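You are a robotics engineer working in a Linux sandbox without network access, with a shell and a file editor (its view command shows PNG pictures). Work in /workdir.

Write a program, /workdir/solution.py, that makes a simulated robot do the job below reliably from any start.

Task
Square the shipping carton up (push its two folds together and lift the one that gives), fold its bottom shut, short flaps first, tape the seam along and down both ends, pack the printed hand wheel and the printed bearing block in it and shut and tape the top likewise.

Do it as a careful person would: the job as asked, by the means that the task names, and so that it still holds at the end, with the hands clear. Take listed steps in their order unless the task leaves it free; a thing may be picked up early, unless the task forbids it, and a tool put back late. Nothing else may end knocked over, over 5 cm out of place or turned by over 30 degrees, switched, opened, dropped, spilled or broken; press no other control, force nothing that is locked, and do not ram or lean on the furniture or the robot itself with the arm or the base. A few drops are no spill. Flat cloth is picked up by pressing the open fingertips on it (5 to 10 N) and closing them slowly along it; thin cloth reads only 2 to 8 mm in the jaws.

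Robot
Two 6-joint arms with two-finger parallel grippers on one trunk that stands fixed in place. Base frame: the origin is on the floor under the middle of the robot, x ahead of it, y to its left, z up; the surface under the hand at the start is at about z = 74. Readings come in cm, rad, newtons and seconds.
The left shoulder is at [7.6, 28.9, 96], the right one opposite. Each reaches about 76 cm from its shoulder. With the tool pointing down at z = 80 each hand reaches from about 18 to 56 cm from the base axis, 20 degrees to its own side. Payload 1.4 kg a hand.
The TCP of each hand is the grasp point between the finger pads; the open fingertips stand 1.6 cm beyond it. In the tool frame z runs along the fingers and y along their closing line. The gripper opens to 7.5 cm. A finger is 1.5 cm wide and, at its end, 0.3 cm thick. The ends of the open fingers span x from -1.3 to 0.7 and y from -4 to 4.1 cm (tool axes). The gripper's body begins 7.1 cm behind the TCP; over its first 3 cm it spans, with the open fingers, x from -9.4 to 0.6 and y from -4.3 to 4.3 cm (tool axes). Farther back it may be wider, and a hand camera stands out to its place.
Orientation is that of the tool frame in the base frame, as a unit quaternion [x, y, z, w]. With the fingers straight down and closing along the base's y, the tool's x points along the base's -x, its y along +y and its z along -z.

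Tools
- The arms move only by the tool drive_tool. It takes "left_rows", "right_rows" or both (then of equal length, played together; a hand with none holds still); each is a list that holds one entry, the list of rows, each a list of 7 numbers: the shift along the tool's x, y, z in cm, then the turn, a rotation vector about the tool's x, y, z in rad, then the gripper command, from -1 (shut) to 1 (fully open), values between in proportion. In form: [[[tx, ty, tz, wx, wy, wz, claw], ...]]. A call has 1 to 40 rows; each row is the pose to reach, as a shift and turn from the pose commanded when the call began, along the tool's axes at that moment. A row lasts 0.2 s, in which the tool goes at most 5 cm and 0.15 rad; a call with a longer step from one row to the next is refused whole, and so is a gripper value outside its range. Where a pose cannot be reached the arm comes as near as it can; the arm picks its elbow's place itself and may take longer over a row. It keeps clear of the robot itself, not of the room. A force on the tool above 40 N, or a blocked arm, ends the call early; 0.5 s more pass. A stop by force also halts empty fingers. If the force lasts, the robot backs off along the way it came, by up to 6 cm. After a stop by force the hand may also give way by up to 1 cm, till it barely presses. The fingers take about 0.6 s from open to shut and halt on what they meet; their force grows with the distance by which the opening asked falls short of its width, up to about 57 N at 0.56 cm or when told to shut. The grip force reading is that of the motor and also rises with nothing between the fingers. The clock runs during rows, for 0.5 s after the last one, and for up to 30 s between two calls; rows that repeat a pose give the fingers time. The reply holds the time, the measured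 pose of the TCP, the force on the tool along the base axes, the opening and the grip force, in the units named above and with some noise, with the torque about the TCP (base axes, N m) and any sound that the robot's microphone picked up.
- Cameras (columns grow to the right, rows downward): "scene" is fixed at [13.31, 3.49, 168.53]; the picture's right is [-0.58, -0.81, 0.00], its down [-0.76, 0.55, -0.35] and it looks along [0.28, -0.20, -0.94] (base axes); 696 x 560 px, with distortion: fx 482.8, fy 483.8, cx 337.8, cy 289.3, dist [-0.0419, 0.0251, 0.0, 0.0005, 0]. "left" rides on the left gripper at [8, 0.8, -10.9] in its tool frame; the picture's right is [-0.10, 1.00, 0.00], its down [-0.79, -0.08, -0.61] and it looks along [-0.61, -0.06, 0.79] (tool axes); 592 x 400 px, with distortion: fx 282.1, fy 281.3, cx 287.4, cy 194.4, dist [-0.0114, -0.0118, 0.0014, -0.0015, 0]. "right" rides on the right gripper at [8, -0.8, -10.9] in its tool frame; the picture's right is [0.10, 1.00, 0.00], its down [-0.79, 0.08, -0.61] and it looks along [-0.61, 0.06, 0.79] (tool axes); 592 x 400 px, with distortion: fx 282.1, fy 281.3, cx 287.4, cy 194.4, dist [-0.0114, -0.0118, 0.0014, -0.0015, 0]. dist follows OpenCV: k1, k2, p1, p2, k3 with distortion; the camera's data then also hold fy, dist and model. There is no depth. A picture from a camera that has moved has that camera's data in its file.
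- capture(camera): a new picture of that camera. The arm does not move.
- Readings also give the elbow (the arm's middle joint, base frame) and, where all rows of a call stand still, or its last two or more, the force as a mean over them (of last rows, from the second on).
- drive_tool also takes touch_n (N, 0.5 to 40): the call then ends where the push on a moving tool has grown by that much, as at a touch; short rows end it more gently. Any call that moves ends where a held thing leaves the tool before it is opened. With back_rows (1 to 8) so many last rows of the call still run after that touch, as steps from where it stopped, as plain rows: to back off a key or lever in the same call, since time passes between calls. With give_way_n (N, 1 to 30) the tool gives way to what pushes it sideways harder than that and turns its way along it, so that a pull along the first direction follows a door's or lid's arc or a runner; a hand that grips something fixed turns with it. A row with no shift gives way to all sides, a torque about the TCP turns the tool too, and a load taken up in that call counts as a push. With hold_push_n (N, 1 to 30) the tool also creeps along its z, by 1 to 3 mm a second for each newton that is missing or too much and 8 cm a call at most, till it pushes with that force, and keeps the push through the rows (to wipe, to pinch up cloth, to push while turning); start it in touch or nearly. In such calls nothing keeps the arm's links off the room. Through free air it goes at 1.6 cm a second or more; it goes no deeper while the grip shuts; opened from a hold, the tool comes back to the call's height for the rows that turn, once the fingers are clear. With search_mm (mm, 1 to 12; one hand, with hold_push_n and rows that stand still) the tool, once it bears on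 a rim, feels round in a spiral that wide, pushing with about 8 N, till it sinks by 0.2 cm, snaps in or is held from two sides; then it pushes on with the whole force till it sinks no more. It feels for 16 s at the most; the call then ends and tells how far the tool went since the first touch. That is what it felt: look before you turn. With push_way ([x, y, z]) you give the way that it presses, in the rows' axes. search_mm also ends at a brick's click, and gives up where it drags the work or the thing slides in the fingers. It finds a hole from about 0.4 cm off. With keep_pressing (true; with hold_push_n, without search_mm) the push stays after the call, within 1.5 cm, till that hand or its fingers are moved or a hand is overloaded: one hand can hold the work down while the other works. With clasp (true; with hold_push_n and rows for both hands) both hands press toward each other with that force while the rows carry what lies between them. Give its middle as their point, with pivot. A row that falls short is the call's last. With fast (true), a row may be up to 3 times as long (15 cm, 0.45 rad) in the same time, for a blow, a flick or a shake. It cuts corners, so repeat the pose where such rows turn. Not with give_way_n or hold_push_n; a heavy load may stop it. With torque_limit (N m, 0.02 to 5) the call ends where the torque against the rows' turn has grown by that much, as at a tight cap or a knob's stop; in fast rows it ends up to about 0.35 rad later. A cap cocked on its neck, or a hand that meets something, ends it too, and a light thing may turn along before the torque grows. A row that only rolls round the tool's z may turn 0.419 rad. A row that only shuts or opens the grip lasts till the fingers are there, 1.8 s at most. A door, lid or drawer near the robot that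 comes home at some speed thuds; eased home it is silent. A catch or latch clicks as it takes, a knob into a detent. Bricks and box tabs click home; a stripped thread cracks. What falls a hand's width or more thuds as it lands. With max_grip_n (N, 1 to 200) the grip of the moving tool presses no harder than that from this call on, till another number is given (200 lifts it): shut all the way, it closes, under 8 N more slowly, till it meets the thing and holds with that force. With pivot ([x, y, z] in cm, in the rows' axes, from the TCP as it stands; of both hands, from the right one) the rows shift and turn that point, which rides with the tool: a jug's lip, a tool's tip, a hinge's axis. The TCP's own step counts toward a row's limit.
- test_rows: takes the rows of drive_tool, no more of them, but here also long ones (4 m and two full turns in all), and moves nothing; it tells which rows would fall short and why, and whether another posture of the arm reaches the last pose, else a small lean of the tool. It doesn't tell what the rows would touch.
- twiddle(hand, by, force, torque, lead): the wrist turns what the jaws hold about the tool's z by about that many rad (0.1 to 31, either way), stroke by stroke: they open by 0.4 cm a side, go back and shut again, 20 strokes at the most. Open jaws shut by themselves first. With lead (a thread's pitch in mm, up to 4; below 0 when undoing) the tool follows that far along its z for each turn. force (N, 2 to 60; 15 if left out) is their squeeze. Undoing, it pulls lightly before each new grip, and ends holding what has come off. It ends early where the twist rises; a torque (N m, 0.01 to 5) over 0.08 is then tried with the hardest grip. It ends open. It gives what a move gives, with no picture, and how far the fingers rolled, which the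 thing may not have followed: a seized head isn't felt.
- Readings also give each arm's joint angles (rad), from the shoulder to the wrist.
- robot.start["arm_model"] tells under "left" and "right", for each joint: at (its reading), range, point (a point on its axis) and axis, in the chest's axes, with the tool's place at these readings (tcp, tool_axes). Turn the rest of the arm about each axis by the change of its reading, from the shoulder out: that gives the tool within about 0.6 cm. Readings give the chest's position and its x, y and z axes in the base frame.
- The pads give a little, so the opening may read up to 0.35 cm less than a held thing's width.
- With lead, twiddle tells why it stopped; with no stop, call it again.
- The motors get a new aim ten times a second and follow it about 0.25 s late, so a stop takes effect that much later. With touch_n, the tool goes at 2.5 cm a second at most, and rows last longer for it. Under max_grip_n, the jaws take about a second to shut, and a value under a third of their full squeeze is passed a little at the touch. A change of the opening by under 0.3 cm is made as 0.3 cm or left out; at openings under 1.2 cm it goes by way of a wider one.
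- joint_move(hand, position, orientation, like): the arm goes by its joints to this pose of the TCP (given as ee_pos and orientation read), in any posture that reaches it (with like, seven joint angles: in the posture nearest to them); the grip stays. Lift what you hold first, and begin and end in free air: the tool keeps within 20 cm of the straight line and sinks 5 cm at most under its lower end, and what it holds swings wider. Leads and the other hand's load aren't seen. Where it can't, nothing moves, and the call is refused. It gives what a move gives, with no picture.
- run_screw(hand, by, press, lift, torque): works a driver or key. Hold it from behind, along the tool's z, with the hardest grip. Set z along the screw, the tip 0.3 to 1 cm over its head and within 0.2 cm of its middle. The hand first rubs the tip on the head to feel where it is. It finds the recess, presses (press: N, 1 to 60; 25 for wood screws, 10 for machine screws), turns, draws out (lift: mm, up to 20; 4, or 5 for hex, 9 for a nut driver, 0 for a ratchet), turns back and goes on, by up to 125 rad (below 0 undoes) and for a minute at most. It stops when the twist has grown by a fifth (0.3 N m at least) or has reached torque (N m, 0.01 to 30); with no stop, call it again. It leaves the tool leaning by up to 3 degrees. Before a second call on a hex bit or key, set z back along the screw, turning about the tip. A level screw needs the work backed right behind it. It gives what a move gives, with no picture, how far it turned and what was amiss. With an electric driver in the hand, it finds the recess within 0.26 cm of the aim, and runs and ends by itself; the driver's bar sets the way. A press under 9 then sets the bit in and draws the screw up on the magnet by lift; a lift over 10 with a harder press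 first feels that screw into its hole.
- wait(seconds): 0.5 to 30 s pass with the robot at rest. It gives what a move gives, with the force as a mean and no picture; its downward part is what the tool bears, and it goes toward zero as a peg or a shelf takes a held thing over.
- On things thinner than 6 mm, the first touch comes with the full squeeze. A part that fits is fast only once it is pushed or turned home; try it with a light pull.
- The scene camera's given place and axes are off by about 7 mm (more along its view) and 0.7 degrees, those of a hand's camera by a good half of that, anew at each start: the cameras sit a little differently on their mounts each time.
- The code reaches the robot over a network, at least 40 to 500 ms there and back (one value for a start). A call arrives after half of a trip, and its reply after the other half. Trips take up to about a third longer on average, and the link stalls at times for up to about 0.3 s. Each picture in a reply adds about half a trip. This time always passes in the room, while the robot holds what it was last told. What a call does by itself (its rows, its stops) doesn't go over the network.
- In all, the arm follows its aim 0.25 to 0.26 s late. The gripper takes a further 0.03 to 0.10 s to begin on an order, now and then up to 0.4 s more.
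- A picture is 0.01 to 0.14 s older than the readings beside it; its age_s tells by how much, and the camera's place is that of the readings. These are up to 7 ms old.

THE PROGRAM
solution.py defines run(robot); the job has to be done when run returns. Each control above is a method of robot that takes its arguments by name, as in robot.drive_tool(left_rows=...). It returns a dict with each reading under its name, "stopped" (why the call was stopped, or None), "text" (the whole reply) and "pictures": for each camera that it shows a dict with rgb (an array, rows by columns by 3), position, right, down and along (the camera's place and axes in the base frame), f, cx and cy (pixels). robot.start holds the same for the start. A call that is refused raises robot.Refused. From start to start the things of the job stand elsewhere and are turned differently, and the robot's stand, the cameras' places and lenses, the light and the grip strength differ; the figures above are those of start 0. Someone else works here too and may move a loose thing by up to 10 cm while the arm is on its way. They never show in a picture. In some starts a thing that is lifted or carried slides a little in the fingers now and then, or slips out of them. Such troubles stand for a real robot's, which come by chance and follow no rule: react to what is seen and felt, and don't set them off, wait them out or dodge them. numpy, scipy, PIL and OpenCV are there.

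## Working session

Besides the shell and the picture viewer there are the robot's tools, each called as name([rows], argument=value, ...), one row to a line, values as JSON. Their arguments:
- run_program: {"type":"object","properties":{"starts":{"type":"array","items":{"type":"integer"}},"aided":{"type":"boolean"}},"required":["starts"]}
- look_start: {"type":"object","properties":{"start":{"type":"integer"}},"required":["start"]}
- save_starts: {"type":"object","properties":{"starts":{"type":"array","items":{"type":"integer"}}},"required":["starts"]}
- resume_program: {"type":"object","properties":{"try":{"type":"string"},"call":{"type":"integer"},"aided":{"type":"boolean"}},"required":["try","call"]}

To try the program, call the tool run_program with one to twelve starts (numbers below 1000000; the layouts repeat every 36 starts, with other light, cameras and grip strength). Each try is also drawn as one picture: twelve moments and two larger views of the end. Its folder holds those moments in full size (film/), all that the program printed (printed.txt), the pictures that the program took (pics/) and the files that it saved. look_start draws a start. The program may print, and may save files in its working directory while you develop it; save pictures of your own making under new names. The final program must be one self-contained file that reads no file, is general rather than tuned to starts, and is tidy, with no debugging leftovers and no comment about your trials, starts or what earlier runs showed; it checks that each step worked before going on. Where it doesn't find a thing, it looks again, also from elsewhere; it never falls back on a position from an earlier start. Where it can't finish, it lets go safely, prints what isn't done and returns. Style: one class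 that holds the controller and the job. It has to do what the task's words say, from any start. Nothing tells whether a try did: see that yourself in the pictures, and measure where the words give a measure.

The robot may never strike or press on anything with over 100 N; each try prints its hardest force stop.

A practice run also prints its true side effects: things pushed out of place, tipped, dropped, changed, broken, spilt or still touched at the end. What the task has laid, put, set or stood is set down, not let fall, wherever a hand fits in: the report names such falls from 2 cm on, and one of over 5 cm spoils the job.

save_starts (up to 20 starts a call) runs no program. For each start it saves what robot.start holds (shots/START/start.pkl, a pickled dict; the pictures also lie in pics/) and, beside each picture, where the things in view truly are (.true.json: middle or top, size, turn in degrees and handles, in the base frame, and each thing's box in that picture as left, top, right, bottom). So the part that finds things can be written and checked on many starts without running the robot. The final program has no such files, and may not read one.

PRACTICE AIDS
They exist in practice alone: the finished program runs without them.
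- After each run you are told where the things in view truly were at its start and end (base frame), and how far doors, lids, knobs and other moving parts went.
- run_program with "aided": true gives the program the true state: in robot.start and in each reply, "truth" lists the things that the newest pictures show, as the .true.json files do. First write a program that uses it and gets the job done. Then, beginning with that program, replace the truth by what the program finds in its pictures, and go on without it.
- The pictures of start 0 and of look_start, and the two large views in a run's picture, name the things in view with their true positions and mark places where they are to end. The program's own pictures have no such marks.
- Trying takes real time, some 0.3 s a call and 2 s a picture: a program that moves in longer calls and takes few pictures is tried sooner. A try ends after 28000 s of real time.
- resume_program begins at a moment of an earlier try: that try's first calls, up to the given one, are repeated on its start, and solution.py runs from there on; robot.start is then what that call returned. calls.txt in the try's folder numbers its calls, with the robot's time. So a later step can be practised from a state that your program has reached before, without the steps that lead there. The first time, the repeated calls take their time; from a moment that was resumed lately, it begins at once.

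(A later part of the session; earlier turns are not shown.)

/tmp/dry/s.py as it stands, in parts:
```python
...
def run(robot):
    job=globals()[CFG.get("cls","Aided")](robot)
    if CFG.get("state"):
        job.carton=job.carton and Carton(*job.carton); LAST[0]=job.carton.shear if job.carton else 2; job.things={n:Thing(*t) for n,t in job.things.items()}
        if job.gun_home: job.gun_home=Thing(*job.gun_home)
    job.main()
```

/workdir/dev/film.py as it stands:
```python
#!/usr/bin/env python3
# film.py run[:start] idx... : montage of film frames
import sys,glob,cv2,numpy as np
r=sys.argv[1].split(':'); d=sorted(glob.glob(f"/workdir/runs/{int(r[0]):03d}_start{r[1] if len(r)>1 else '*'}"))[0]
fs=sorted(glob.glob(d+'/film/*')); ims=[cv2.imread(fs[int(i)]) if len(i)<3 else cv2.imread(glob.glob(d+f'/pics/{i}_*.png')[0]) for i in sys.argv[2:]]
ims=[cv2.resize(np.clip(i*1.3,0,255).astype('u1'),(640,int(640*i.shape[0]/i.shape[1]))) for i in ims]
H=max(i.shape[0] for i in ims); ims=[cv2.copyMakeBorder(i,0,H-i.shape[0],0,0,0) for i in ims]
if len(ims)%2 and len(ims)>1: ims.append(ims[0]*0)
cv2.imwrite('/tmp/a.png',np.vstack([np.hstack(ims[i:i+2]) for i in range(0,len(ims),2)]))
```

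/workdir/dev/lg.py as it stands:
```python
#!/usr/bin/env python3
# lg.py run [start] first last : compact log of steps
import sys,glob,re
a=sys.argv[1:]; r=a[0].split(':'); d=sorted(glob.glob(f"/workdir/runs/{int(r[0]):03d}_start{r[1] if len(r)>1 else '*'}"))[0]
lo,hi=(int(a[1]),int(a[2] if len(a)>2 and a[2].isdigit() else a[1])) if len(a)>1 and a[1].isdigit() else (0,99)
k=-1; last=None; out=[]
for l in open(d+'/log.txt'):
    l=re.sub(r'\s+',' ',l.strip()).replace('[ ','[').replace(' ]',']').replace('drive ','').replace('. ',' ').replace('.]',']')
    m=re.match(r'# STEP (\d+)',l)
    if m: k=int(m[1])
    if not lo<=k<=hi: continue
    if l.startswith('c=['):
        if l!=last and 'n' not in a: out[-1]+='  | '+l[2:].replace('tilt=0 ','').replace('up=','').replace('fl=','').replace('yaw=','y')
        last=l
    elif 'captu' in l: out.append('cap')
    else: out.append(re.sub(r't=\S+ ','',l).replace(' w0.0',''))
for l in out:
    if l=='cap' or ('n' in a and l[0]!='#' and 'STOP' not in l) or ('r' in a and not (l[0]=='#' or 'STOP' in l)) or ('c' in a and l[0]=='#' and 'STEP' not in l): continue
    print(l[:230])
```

```bash
cd /workdir && python3 dev/lg.py 73 3 4 c | grep -v "\] [lr]3 " | sed 's/ 0 0 - 0|0 0 - 0//' | cut -c1-150; python3 dev/lg.py 73 10 10 r | sed 's/# ROLL//' | cut -c1-130
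```

```text
# STEP 3 open
[27] l8 [46.6 15 79.9] F[-3.2 0 0.1] r8 [45.5 -26.7 79.7] F[-1.8 1.5 1]  | [46.2 -6 74.7] +b y-1 sh=2 0 0 - 0|0 -0 - 0
[29] l8 [46.6 14.9 77.1] F[-1.6 -0.1 0.5]
[34] r8 [45.4 -26.8 77] F[-0.2 0.3 0.7]
[41] l2 [46.6 14.9 76.3] F[-1.2 0.6 2.8] r2 [45.3 -26.5 76.3] F[2.7 -1.5 -1.4]
[42] r2 [45.3 -26.3 76.1] F[0.2 -0.7 -0.3]
[43] r2 [45.3 -25.9 76.1] F[0.9 -0.8 -0.4]
[44] r2 [45.3 -25.6 76] F[1.4 -0.6 -0.5]
[55] l30 [46.6 15.4 76.3] F[3.5 11.7 7] r30 [45.2 -20.5 84.1] F[-0.6 -17.4 2.5]  | [46.4 -2.8 78.9] +b y-2 tilt=13 sh=3 0 -0 - 0|0 0 - 0
[56] l5 [46.7 15.6 76.3] F[1.5 4.9 4.6] r5 [45 -21.4 81.2] F[-2.7 -6.6 2.7]  | [46.3 -3.1 77.6] +b y-2 tilt=9 sh=2 0 -0 - 0|0 0 - 0
[57] r14 [45.4 -25.4 80.2] F[3.5 -0.6 -1.3]  | [46.4 -3.5 74.7] +b y-2 sh=2 0 -0 - 0|0 0 - 0
[60] l2 [47.1 17.2 80] F[-2.7 -0.6 1] r2 [45.2 -24.3 79.8] F[2.5 -1.9 -0.8]
[62] l8 [47.1 17.4 77.2] F[-0.5 0.2 0.7]
[67] r8 [45.2 -24.3 77.1] F[-0.2 -1.7 0.2]
[73] l2 [47 17.2 76.3] F[1.1 0 1.9] r2 [45.3 -24.1 76.5] F[1.5 -1.7 -0.8]
[74] r2 [45.3 -23.9 76.4] F[-1.4 -0.3 1.8]
[75] r2 [45.3 -23.6 76.3] F[-1.3 0 0.7]
[76] r2 [45.3 -23.2 76.3] F[1.2 0.3 0.6]
[87] l30 [47.1 17.7 76.4] F[-0.8 13 5.5] r30 [45.4 -18.1 84.3] F[-1 -17.3 2.6]  | [46.5 -0.4 78.8] +b y-4 tilt=13 sh=3
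[88] l5 [47.1 17.9 76.2] F[-2.4 3.5 7.2] r5 [45.3 -19.1 81.4] F[-1.3 -5.8 1.2]  | [46.4 -0.7 77.5] +b y-4 tilt=9 sh=2
[89] r14 [45.5 -23 80.5] F[-1.2 0.1 -1.5]  | [46.5 -1.1 74.7] +b y-3 sh=2
[92] r10 [29.9 -47.9 97.3] F[0.7 -0.5 -0.8]
[93] l10 [56.1 18.2 82.4] F[-1.8 1.3 0.2] w7.45  | [46.5 -1.1 74.7] +b y-3 sh=2 0 0 - -|0 0 - 0
cap  | [46.5 -1.1 74.7] +b y-3 sh=2
[95] l6 [56.8 19.1 76.7] F[0.2 0.6 0.1] w7.45
[96] l5 [56.8 19.1 76.6] F[3.1 -0.5 0.6] w2.55
[97] l4 [56 18.8 82.4] F[-7 2.9 -1.1] w2.55
[98] l14 [27.2 9.4 82.6] F[1.1 -1.6 -1.4] w2.55
[99] l6 [27.8 8.9 76.8] F[-1 -0.5 0.3] w2.55
[100] l5 [27.8 8.9 76.7] F[0.4 -0.5 -1] w4.14
[102] l12 [46.4 14 80.6] F[0.8 -0.7 -0.1] r12 [45.5 -16 80.3] F[-1.6 -1 0.9]
[104] l16 [44.7 9.9 76.5] F[0 5.2 9.9] r16 [46.3 -20.5 76.7] F[-0.3 3.2 13.8]  | [46.1 -5 74.8] +b y1 tilt=1 sh=2
[105] l6 [44.7 9.8 80.3] F[-0.4 -0.3 -1.4] r6 [45.5 -20.5 80.3] F[0.2 -0.7 -1.5]  | [46.2 -5.1 74.7] +b y-1 sh=2
[106] l8 [48.2 30.1 98] F[0.3 0.3 -1.6] r8 [48 -30 86] F[-0.1 0.4 -1.4]
[108] l8 [46.5 15.7 80] F[-3.4 -0.1 1.2] r8 [45.3 -26 79.9] F[-0.5 0.1 0.3]
[110] l8 [46.6 15.7 77.2] F[-0.8 -0.1 1]
[115] r8 [45.3 -26.1 77.1] F[0.1 0.4 1.9]
[122] l2 [46.6 15.7 76.3] F[4.5 0.8 1.9] r2 [45.2 -25.7 76.9] F[2.5 -0.3 -1.8]
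[123] r2 [45.3 -25.5 76.7] F[-1.7 -0.5 0.5]
[124] r2 [45.4 -25.2 76.5] F[1.1 -1.6 0.4]
[125] r2 [45.4 -24.9 76.5] F[-0.1 -0.4 0.7]
[135] l30 [46.7 15.7 76.3] F[-1.4 10.5 4.2] r30 [44.9 -17.7 86] F[-1.4 -5.4 1.4]  | [46.1 -1 79.7] +b y-3 sh=44
[136] l21 [46.9 16.5 76.3] F[-1.6 6.7 10.6] r21 [46 -2 90.6] F[-3.1 -2 3.3]  | [46.7 6.7 81.7] +b y-2 tilt=1 sh=109 0 0 - 0|1 0 - 0
[137] wait t=247.4
[138] r21 [45.5 -20.1 90.3] F[-0.3 0.6 -0.4]  | [46.5 0.5 80.8] +b y-2 sh=58 0 0 - 0|1 0 - 0
cap  | [46.3 0.3 80.7] +b y-1 sh=58 0 0 0 0|1 0 0 0
# STEP 4 stand up
[141] l12 [30.1 48.1 96.9] F[1.6 2.5 0.3]
[142] r22 [32.3 -3.6 88.7] F[-0.7 -0.8 0.5] w7.0  | [45.9 -0.3 79.1] +b y-9 tilt=1 sh=40 0 1 -0 3|1 0 0 0
cap  | [45.9 -0.4 79.1] +b y-10 sh=40 0 1 -0 3|1 0 - 0
[144] r24 [31.6 -3.8 85.8] F[-1.4 -1.7 2.6] w7.0  | [45.9 -0.4 79.1] +b y-10 sh=40 0 1 -0 2|1 0 - 0
[146] r5 [35.8 -4.6 84.4] F[0.4 0.4 -0.5] w2.52  | [46 -0.3 79.2] +b y-9 sh=40 0 1 -0 1|1 0 - 0
[147] r6 [37.9 -4.9 89.4] F[0.5 -0.6 -1.4] w0.28  | [46.6 -0.1 81.6] +b y-9 tilt=14 sh=38 0 1 -0 -7|-0 3 - 0
[148] r5 [37.9 -4.9 89.4] F[0.1 0.5 -1.6] w0.28
[149] r20 [46.2 -12.9 98.7] F[-2.6 -2.1 -3] w0.28  | [41.2 -8.9 88.6] -t y90 tilt=11 sh=60 0 1 -0 -3|-0 1 - 0
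[150] r4 [46.3 -12.9 97.8] F[1.3 0.8 0.1] w0.28  | [41.2 -8.9 87.7] -t y90 tilt=11 sh=60 0 1 -0 -3|-0 1 - 0
[160] r5 [46.6 -12.9 95.3] F[1 -0.6 0.7] w4.54  | [40.5 -8.8 86.4] -t y89 sh=58 0 1 -1 1|-0 2 - 0
[161] r6 [42.8 -12.8 101] F[3 2.4 2.2] w4.54  | [40.9 -8.8 86.4] -t y89 sh=58 0 1 -1 1|-0 1 - 0
[162] r18 [37.2 -38.5 98.2] F[2.6 -1.1 0.8] w4.54  | [40.8 -8.7 86.4] -t y89 sh=58 - 1 -1 1|- 1 - 0
cap  | [40.8 -8.7 86.4] -t y89 sh=58 - 1 -1 1|- 1 0 0
# STEP 10 tape
# SEEN c=[41.5 -8.2 86.4] up=-t yaw=154 tilsh=88 fl=89 53 94 53|-0 - - - WANT c=[41.5 -8.2 86.6] up=-t yaw=154 tilsh=88 fl=90 53|0
 [7.5 -7 3.2] 86 [0 0 0] read [7.8 -6.7 3.4] true~ [8 -5.8 3.5] off [0 0 0]
 [7.5 -7 1.2] 86 [-0 -0 -3.5] read [7.4 -7 1.1] true~ [7.5 -6.1 1.2] off [0 0 0]
# FEEL [0 0 -0.1]
 [7.5 -13.8 -3] 86 [0 0 0] read [7.7 -13.7 -2.9] true~ [7.7 -12.6 -2.5] off [0 0 -0.1]
 [7.5 -11.3 -3] 86 [0 2.5 0] read [7.5 -11.1 -2.8] true~ [7.8 -11.2 -2.5] off [0 0 -0.1]
# FEEL [0 0.2 -0.1]
 [14.9 0 -3] 88 [0 0 0] read [15 0.1 -3.1] true~ [15.4 0.1 -3] off [0 0.2 -0.1]
 [12.9 0 -3] 88 [-2.5 -0 -0] read [12.7 0.1 -3.3] true~ [12.8 -0 -3.4] off [0 0.2 -0.1]
# FEEL [-0.2 0.2 -0.1]
 [12.9 0 -2.6] 88 [-4.5 -0 -0] read [13.3 0.1 -2.8] true~ [13 -0.1 -3.1] off [-0.2 0.2 -0.1] RIP
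 [12.9 0 -4] 88 [-4.5 -0 -0] read [13.3 0.1 -3.9] true~ [13 -0.1 -4.1] off [-0.2 0.2 -0.1]
 [12.9 0 -5.2] 88 [-4.5 -0 -0] read [13.3 0.1 -5.2] true~ [13 -0.1 -5.5] off [-0.2 0.2 -0.1] RIP
 [12.9 0 -4] 88 [-4.5 -0 -0] read [13.3 0.1 -4.5] true~ [13 -0.1 -4.7] off [-0.2 0.2 -0.1]
 [12.9 0 -2.6] 88 [-4.5 -0 -0] read [13.3 0.2 -2.8] true~ [13 -0 -3.1] off [-0.2 0.2 -0.1] RIP
 [12.9 0 -0.9] 88 [-4.5 -0 -0] read [13.3 0.1 -1] true~ [13 -0 -1.3] off [-0.2 0.2 -0.1] RIP
 [13.7 0 -0.5] 88 [0 0 0] read [13.9 0.4 -0.2] true~ [14.2 0.6 -0.1] off [-0.2 0.2 -0.1]
 [13.2 0 3.2] 86 [0 0 0] read [13 0.2 3.2] true~ [13.5 0.2 3.2] off [-0.2 0.2 -0.1]
 [7.6 0 3.2] 83 [0 0 0] read [7.4 0.5 3.3] true~ [7.9 0.4 3.2] off [-0.2 0.2 -0.1]
 [7.6 0 1.2] 83 [-0 -0 -3.5] read [7.4 0.2 1.3] true~ [7.6 0.3 1.2] off [-0.2 0.2 -0.1] RIP
 [7.6 0 1.2] 82 [-0 -0 -7] read [7.5 0.3 1.5] true~ [7.7 0.1 1.1] off [-0.2 0.2 0.1]
 [8.4 0 1.2] 82 [-0 -0 -7] read [7.7 0.2 1.4] true~ [7.8 0.2 1] off [-0.2 0.2 -0.2]
 [9.1 0 1.2] 83 [-0 -0 -7] read [7.9 0.3 1.3] true~ [8 0.3 1] off [-0.2 0.2 -0.3]
 [9.7 0 1.2] 83 [-0 -0 -7] read [8.8 0.3 1.3] true~ [9 0.3 1.1] off [-0.2 0.2 -0.4]
 [10.2 0 1.2] 83 [-0 -0 -7] read [9.3 0.1 1.3] true~ [9.6 0.1 1] off [-0.2 0.2 -0.4] RIP
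 [7.6 0 1.2] 82 [-0 -0 -7] read [9.5 0.4 1.5] true~ [9.7 0.2 1.1] off [-0.2 0.2 -0.4]
 [6.7 0 1.2] 81 [-0 -0 -7] read [8.7 0.3 1.7] true~ [8.8 0.1 1] off [-0.2 0.2 -0.2] RIP
 [5.8 0 1.2] 80 [-0 -0 -7] read [6.5 0.2 1.7] true~ [6.6 -0.1 1.1] off [-0.2 0.2 -0] RIP
 [4.9 0 1.2] 80 [-0 -0 -7] read [4.6 -0.1 1.7] true~ [4.7 -0.3 1.1] off [-0.2 0.2 -0] RIP
 [4 0 1.2] 79 [-0 -0 -7] read [3.8 0.2 1.8] true~ [3.9 -0.1 1.1] off [-0.2 0.2 0] RIP
 [3.1 0 1.2] 78 [-0 -0 -7] read [2.9 0.2 1.8] true~ [2.9 -0.2 1.1] off [-0.2 0.2 0.1]
 [2.2 0 1.2] 76 [-0 -0 -7] read [1.9 0.2 2] true~ [2 -0.2 1.1] off [-0.2 0.2 0.1] RIP
 [1.3 0 1.2] 74 [-0 -0 -7] read [1 0.3 2.1] true~ [1.1 -0.2 1.1] off [-0.2 0.2 0.3]
 [0.4 0 1.2] 71 [-0 -0 -7] read [0 0.1 2.2] true~ [0.2 -0.4 1.2] off [-0.2 0.2 0.4] RIP
 [-0.5 0 1.2] 69 [-0 -0 -7] read [-0.7 0.2 2.3] true~ [-0.6 -0.4 1.2] off [-0.2 0.2 0.5]
 [-1.4 0 1.2] 67 [-0 -0 -7] read [-1.7 0.1 2.4] true~ [-1.6 -0.6 1.2] off [-0.2 0.2 0.6] RIP
 [-2.3 0 1.2] 64 [-0 -0 -7] read [-2.5 0.1 2.4] true~ [-2.2 -0.5 1.2] off [-0.2 0.2 0.7]
 [-3.2 0 1.2] 61 [-0 -0 -7] read [-3.4 0.1 2.5] true~ [-3.2 -0.5 1.3] off [-0.2 0.2 0.7]
 [-4.1 0 1.2] 59 [-0 -0 -7] read [-4.5 0.1 2.5] true~ [-4.2 -0.5 1.2] off [-0.2 0.2 0.8] RIP
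 [-5 0 1.2] 56 [-0 -0 -7] read [-5.3 0 2.5] true~ [-5 -0.5 1.2] off [-0.2 0.2 0.8]
 [-5.9 0 1.2] 53 [-0 -0 -7] read [-5.9 0.1 2.5] true~ [-5.5 -0.5 1.2] off [-0.2 0.2 0.8] RIP
 [-6.8 0 1.2] 51 [-0 -0 -7] read [-7.2 -0.1 2.4] true~ [-6.7 -0.4 1.1] off [-0.2 0.2 0.8]
 [-7.7 0 1.2] 48 [-0 -0 -7] read [-7.8 0 2.3] true~ [-7.3 -0.1 1.1] off [-0.2 0.2 0.7] RIP
 [-7.7 0 1.2] 48 [-0 -0 -2] read [-8.6 0.4 1.8] true~ [-8.1 0.5 1.1] off [-0.2 0.2 0.6]
 [-7.7 0 1.2] 48 [-0 -0 -6] read [-8.1 1.1 2.3] true~ [-7.9 1 1.1] off [-0.2 0.2 0.1]
 [-8.4 0 1.2] 46 [-0 -0 -6] read [-8.7 0.3 2.2] true~ [-8.3 0 1.1] off [-0.2 0.2 0.6]
 [-9.1 0 1.2] 43 [-0 -0 -6] read [-9.1 -0.1 2.1] true~ [-8.6 -0.1 1] off [-0.2 0.2 0.5]
 [-9.8 0 1.2] 41 [-0 -0 -6] read [-9.5 -0.2 2] true~ [-9.1 -0.2 1] off [-0.2 0.2 0.4]
 [-10.5 0 1.2] 38 [-0 -0 -6] read [-10.5 -0.1 1.9] true~ [-10.1 0 1] off [-0.2 0.2 0.3] RIP
 [-11.2 0 1.2] 36 [-0 -0 -6] read [-13.8 -0.3 -1.4] true~ [-13.3 -0 -2.1] off [-0.2 0.2 0.2]
 [-14.1 0 -1.5] 36 [0 0 0] read [-15.7 0.8 -1.6] true~ [-15.1 1.2 -2.2] off [-1.5 0.2 0.2]
 [-14.1 0 -3] 36 [0 0 0] read [-15.5 0.3 -3.1] true~ [-14.8 0.9 -3.6] off [-1.5 0.2 0.2]
 [-12.9 0 -3] 36 [2.5 0 0] read [-13.3 -0.5 -2.4] true~ [-12.8 -0.1 -2.9] off [-1.5 0.2 0.2] RIP
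 [-11.4 0 -3] 36 [2.5 0 0] read [-13.4 1.1 -2.9] true~ [-12.9 0.9 -3.5] off [-1.5 0.2 0.2]
# FEEL [-0.5 0.2 0.2]
 [-12.9 0 -2.6] 36 [4.2 0 -0.5] read [-13.6 0.2 -2.7] true~ [-12.9 -0 -3.2] off [-0.5 0.2 0.2]
 [-12.9 0 -1.2] 36 [4.2 0 -0.5] read [-13.7 -0.2 -1.6] true~ [-12.9 -0.2 -2.1] off [-0.5 0.2 0.2] RIP
 [-12.9 0 -2.6] 36 [4.2 0 -0.5] read [-13.5 0 -2.1] true~ [-12.9 0 -2.5] off [-0.5 0.2 0.2] RIP
 [-12.9 0 -4] 36 [4.2 0 -0.5] read [-13.6 0.3 -3.7] true~ [-12.9 0.2 -4.1] off [-0.5 0.2 0.2]
 [-12.9 0 -5.2] 36 [4.2 0 -0.5] read [-13.6 0.4 -4.8] true~ [-12.9 0.2 -5.3] off [-0.5 0.2 0.2] RIP
 [-14.9 0 -5] 46 [0 0 0] read [-15.6 0.5 -4.6] true~ [-15 0.5 -5.1] off [-0.5 0.2 0.2]
# SEEN c=[41.3 -8.1 86.4] up=-t yaw=154 tilsh=89 fl=95 91 94 90|- - - - WANT c=[41.5 -8.2 86.6] up=-t yaw=154 tilsh=88 fl=90 90|0 
```

```bash
cd /workdir && python3 dev/lg.py 73 20 20 c | cut -c1-190; python3 dev/lg.py 73 11 19 n | cut -c1-150; ls runs/073_start27/ runs/073_start27/film | tr '\n' ' ' | cut -c1-900
```

```text
# STEP 20 tape
[399] l11 [30.1 47.8 97] F[0.6 0.8 -0.9] w1.46  | [43.4 -2.8 79] +t y163 sh=89 - 90 90 90|92 53 94 53
[400] r33 [35 -47.3 84.6] F[-0.7 -0.8 -0.2] w6.44  | [43.4 -2.8 79] +t y163 sh=89 - - - 90|- - 94 53
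[402] r8 [35.8 -46.9 76.7] F[-0.9 -1 0.4] w6.44  | [43.4 -2.8 79] +t y163 sh=89 - - 90 90|- - 94 53
[403] r5 [35.8 -47 76.6] F[-0.1 -0.4 2.9] w2.21
[404] r7 [36 -46.8 83.7] F[0.8 -1.3 -5.9] w2.18
[405] l20 [40.1 -1.8 92.8] F[-1.3 0.9 -0.2] w7.5  | [43.4 -2.8 79] +t y163 sh=89 - 90 90 90|92 53 94 53
cap  | [43.4 -2.8 79] +t y163 sh=89 - - - 90|92 53 94 53
[407] l15 [38.5 -0.3 84.6] F[-3.4 3.7 22.9] w5.01  | [43.3 -2.7 79] +t y163 sh=89 - - - 90|92 85 94 90
[408] r40 [52.7 -28.7 118.8] F[-1.7 0.3 -5.3] w2.18
[409] r13 [52.7 -17.3 116.3] F[-0.4 0.4 -1.3] heard: thud STOP stopped in row 11 (left hand): the force on the tool passed its limit at 40 N (the readings are from after the stop); th  | [43
# STEP 11 tip over
# SEEN c=[41.3 -8.1 86.4] up=-t yaw=154 tilsh=89 fl=95 91 94 90|-0 - - 1 WANT c=[41.3 -8.1 86.6] up=-t yaw=154 tilsh=89 fl=90 90|0 0
# SEEN c=[45.4 -8.6 84.9] up=+a yaw=179 tilsh=89 fl=- 90 - 90|-0 -0 1 1 WANT c=[44 -8.1 84.9] up=+a yaw=180 tilsh=90 fl=90 90|0 0
# STEP 12 set upright
# SEEN c=[45.4 -8.6 84.9] up=+a yaw=179 tilsh=89 fl=- 90 - 90|-0 -0 1 1 WANT c=[45.4 -8.6 85] up=+a yaw=179 tilsh=89 fl=90 90|0 0
# SEEN c=[38.6 -7.4 79] up=+t yaw=-1 tilsh=89 fl=92 90 92 90|1 -0 1 1 WANT c=[39.5 -7 79] up=+t yaw=0 tilsh=89 fl=90 90|0 0
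# STEP 13 pack block
# STEP 14 pack wheel
# STEP 15 turn
# SEEN c=[38.1 -8.3 79] up=+t yaw=1 tilsh=89 fl=- 90 91 90|-2 -0 -2 1 WANT c=[38.6 -7.4 79] up=+t yaw=-1 tilsh=89 fl=90 90|0 0
# SEEN c=[43.8 -3.1 79] up=+t yaw=89 tilsh=89 fl=90 90 91 90|-1 -0 -1 1 WANT c=[43 -1.9 79] up=+t yaw=92 tilsh=89 fl=90 90|0 0
# SEEN c=[43.8 -3.1 79] up=+t yaw=89 tilsh=89 fl=90 90 91 90|-1 -0 -1 1 WANT c=[43.8 -3.1 79] up=+t yaw=89 tilsh=89 fl=90 90|0 0
# SEEN c=[43.7 -1.3 79] up=+t yaw=89 tilsh=89 fl=90 90 90 90|-1 -0 -1 1 WANT c=[43.5 -1 79] up=+t yaw=90 tilsh=89 fl=90 90|0 0
# STEP 16 fold short
# SEEN c=[43.7 -1.3 79] up=+t yaw=89 tilsh=89 fl=90 90 90 90|-1 -0 -1 1 WANT c=[43.7 -1.3 79] up=+t yaw=89 tilsh=89 fl=90 90|0 0
# SEEN c=[43.7 -1.8 79] up=+t yaw=89 tilsh=89 fl=- 90 90 90|92 -0 94 1 WANT c=[43.7 -1.3 79] up=+t yaw=89 tilsh=89 fl=90 90|90 0
# STEP 17 turn back
# SEEN c=[43.7 -1.8 79] up=+t yaw=89 tilsh=89 fl=- - - 90|92 -0 94 1 WANT c=[43.7 -1.8 79] up=+t yaw=89 tilsh=89 fl=90 90|90 0
# SEEN c=[43.3 -1.4 79] up=+t yaw=159 tilsh=89 fl=- 90 90 90|92 -0 94 -1 WANT c=[43.5 -1 79] up=+t yaw=167 tilsh=89 fl=90 90|90 0
# SEEN c=[43.3 -1.4 79] up=+t yaw=159 tilsh=89 fl=- 90 90 90|92 -0 94 -1 WANT c=[43.3 -1.4 79] up=+t yaw=159 tilsh=89 fl=90 90|90 0
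# SEEN c=[43.2 -2.1 79] up=+t yaw=166 tilsh=89 fl=- 90 90 90|92 -0 94 1 WANT c=[43.5 -1 79] up=+t yaw=167 tilsh=89 fl=90 90|90 0
# STEP 18 fold long
# SEEN c=[43.2 -2.1 79] up=+t yaw=166 tilsh=89 fl=- 90 90 90|92 -0 94 1 WANT c=[43.2 -2.1 79] up=+t yaw=166 tilsh=89 fl=90 90|90 0
# SEEN c=[43.4 -2.8 79] up=+t yaw=163 tilsh=89 fl=- 90 90 90|92 53 94 53 WANT c=[43.2 -2.1 79] up=+t yaw=166 tilsh=89 fl=90 90|90 53
# STEP 19 ready gun
runs/073_start27/: calls.txt cap028_scene.pkl cap059_scene.pkl cap061_scene.pkl cap091_scene.pkl cap094_left.pkl cap103_scene.pkl cap107_scene.pkl cap109_scene.pkl cap140_scene.pkl cap143_scene.pkl cap145_scene.pkl cap163_scene.pkl cap165_scene.pkl cap175_scene.pkl cap177_scene.pkl cap182_scene.pkl cap185_scene.pkl cap192_scene.pkl cap195_scene.pkl cap202_scene.pkl cap204_scene.pkl cap209_scene.pkl cap211_right.pkl cap220_right.pkl cap225_scene.pkl cap300_scene.pkl cap302_scene.pkl cap307_scene.pkl cap310_scene.pkl cap326_scene.pkl cap328_right.pkl cap338_left.pkl cap348_scene.pkl cap355_scene.pkl cap357_scene.pkl cap364_scene.pkl cap366_scene.pkl cap371_scene.pkl cap374_scene.pkl cap381_scene.pkl cap384_scene.pkl cap391_scene.pkl cap393_scene.pkl cap398_scene.pkl cap401_right.pkl cap406_scene.pkl cap410_scene.pkl film film.png log.txt pics printed.txt solution.py state03.pkl state04.pkl
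```

```bash
cd /workdir && ls runs/073_start27/film; tail -4 runs/073_start27/calls.txt | cut -c1-300; python3 dev/film.py 73 406 410
```

```text
00_0s.png
01_71s.png
02_143s.png
03_262s.png
04_436s.png
05_528s.png
06_629s.png
07_741s.png
08_843s.png
09_890s.png
10_947s.png
11_984s.png
407 972.7 s drive_tool
408 981.3 s drive_tool
409 984.1 s drive_tool
410 984.1 s captureTraceback (most recent call last):
  File "/workdir/dev/film.py", line 5, in <module>
    fs=sorted(glob.glob(d+'/film/*')); ims=[cv2.imread(fs[int(i)]) if len(i)<3 else cv2.imread(glob.glob(d+f'/pics/{i}_*.png')[0]) for i in sys.argv[2:]]
                                                                                               ~~~~~~~~~~~~~~~~~~~~~~~~~~~~~~~^^^
IndexError: list index out of range
```

View /tmp/a.png

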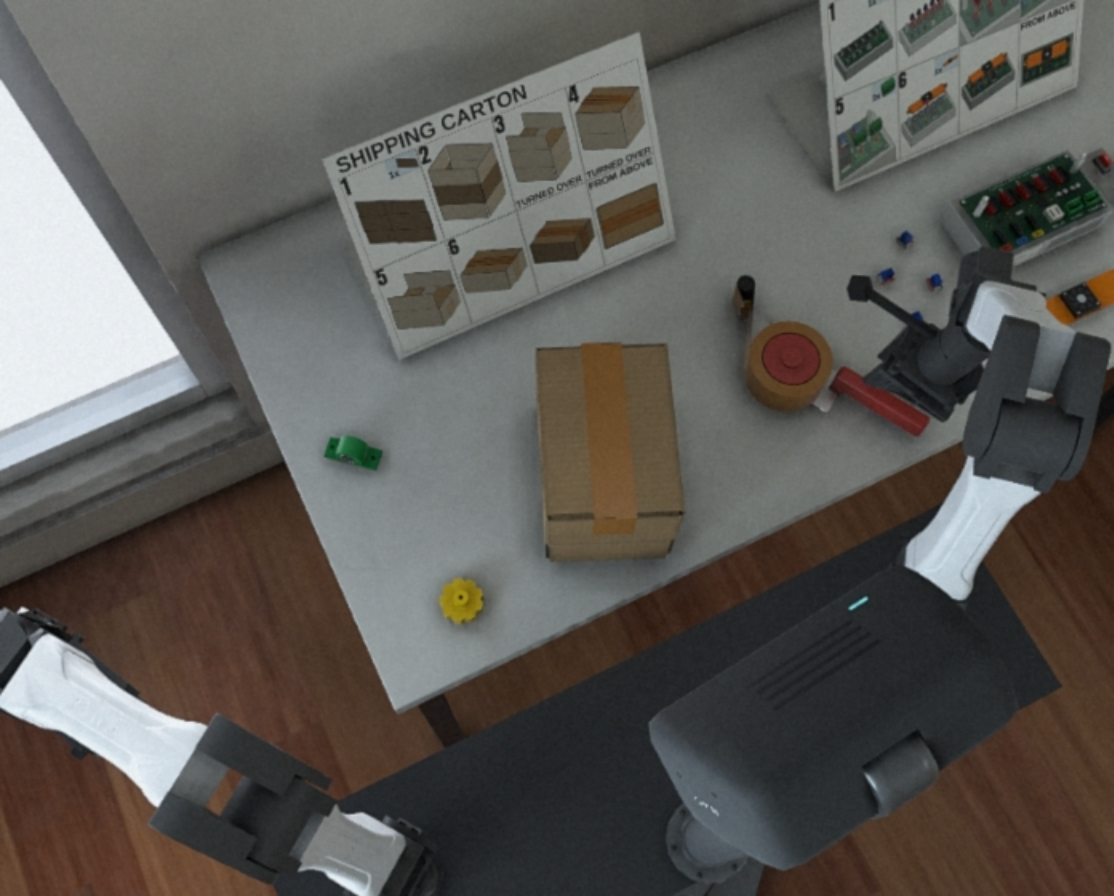

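```bash
cd /workdir && cat > dev/cp.py <<'E'
#!/usr/bin/env python3
# cp.py run[:start] name... : montage of cap pickles (number) or film frames (fN)
import sys,glob,cv2,pickle,numpy as np
r=sys.argv[1].split(':'); d=sorted(glob.glob(f"/workdir/runs/{int(r[0]):03d}_start{r[1] if len(r)>1 else '*'}"))[0]
def get(i):
    if i[0]=='f': return cv2.imread(sorted(glob.glob(d+'/film/*'))[int(i[1:])])
    f=sorted(glob.glob(d+'/cap*.pkl'))[-1] if i=='last' else glob.glob(d+f'/cap{int(i):03d}_*.pkl')[0]
    return pickle.load(open(f,'rb'))['pic']['rgb'][...,::-1]
ims=[get(i) for i in sys.argv[2:]]
W=560 if len(ims)>1 else 700
ims=[cv2.resize(np.clip(i*1.25,0,255).astype('u1'),(W,int(W*i.shape[0]/i.shape[1])),interpolation=cv2.INTER_AREA) for i in ims]
H=max(i.shape[0] for i in ims); ims=[cv2.copyMakeBorder(i,0,H-i.shape[0],0,0,0) for i in ims]
if len(ims)%2 and len(ims)>1: ims.append(ims[0]*0)
cv2.imwrite('/tmp/a.png',np.vstack([np.hstack(ims[i:i+2]) for i in range(0,len(ims),2)]))
E
rm /tmp/a.png; python3 dev/cp.py 73 406 410
```

```text
(no output)
```

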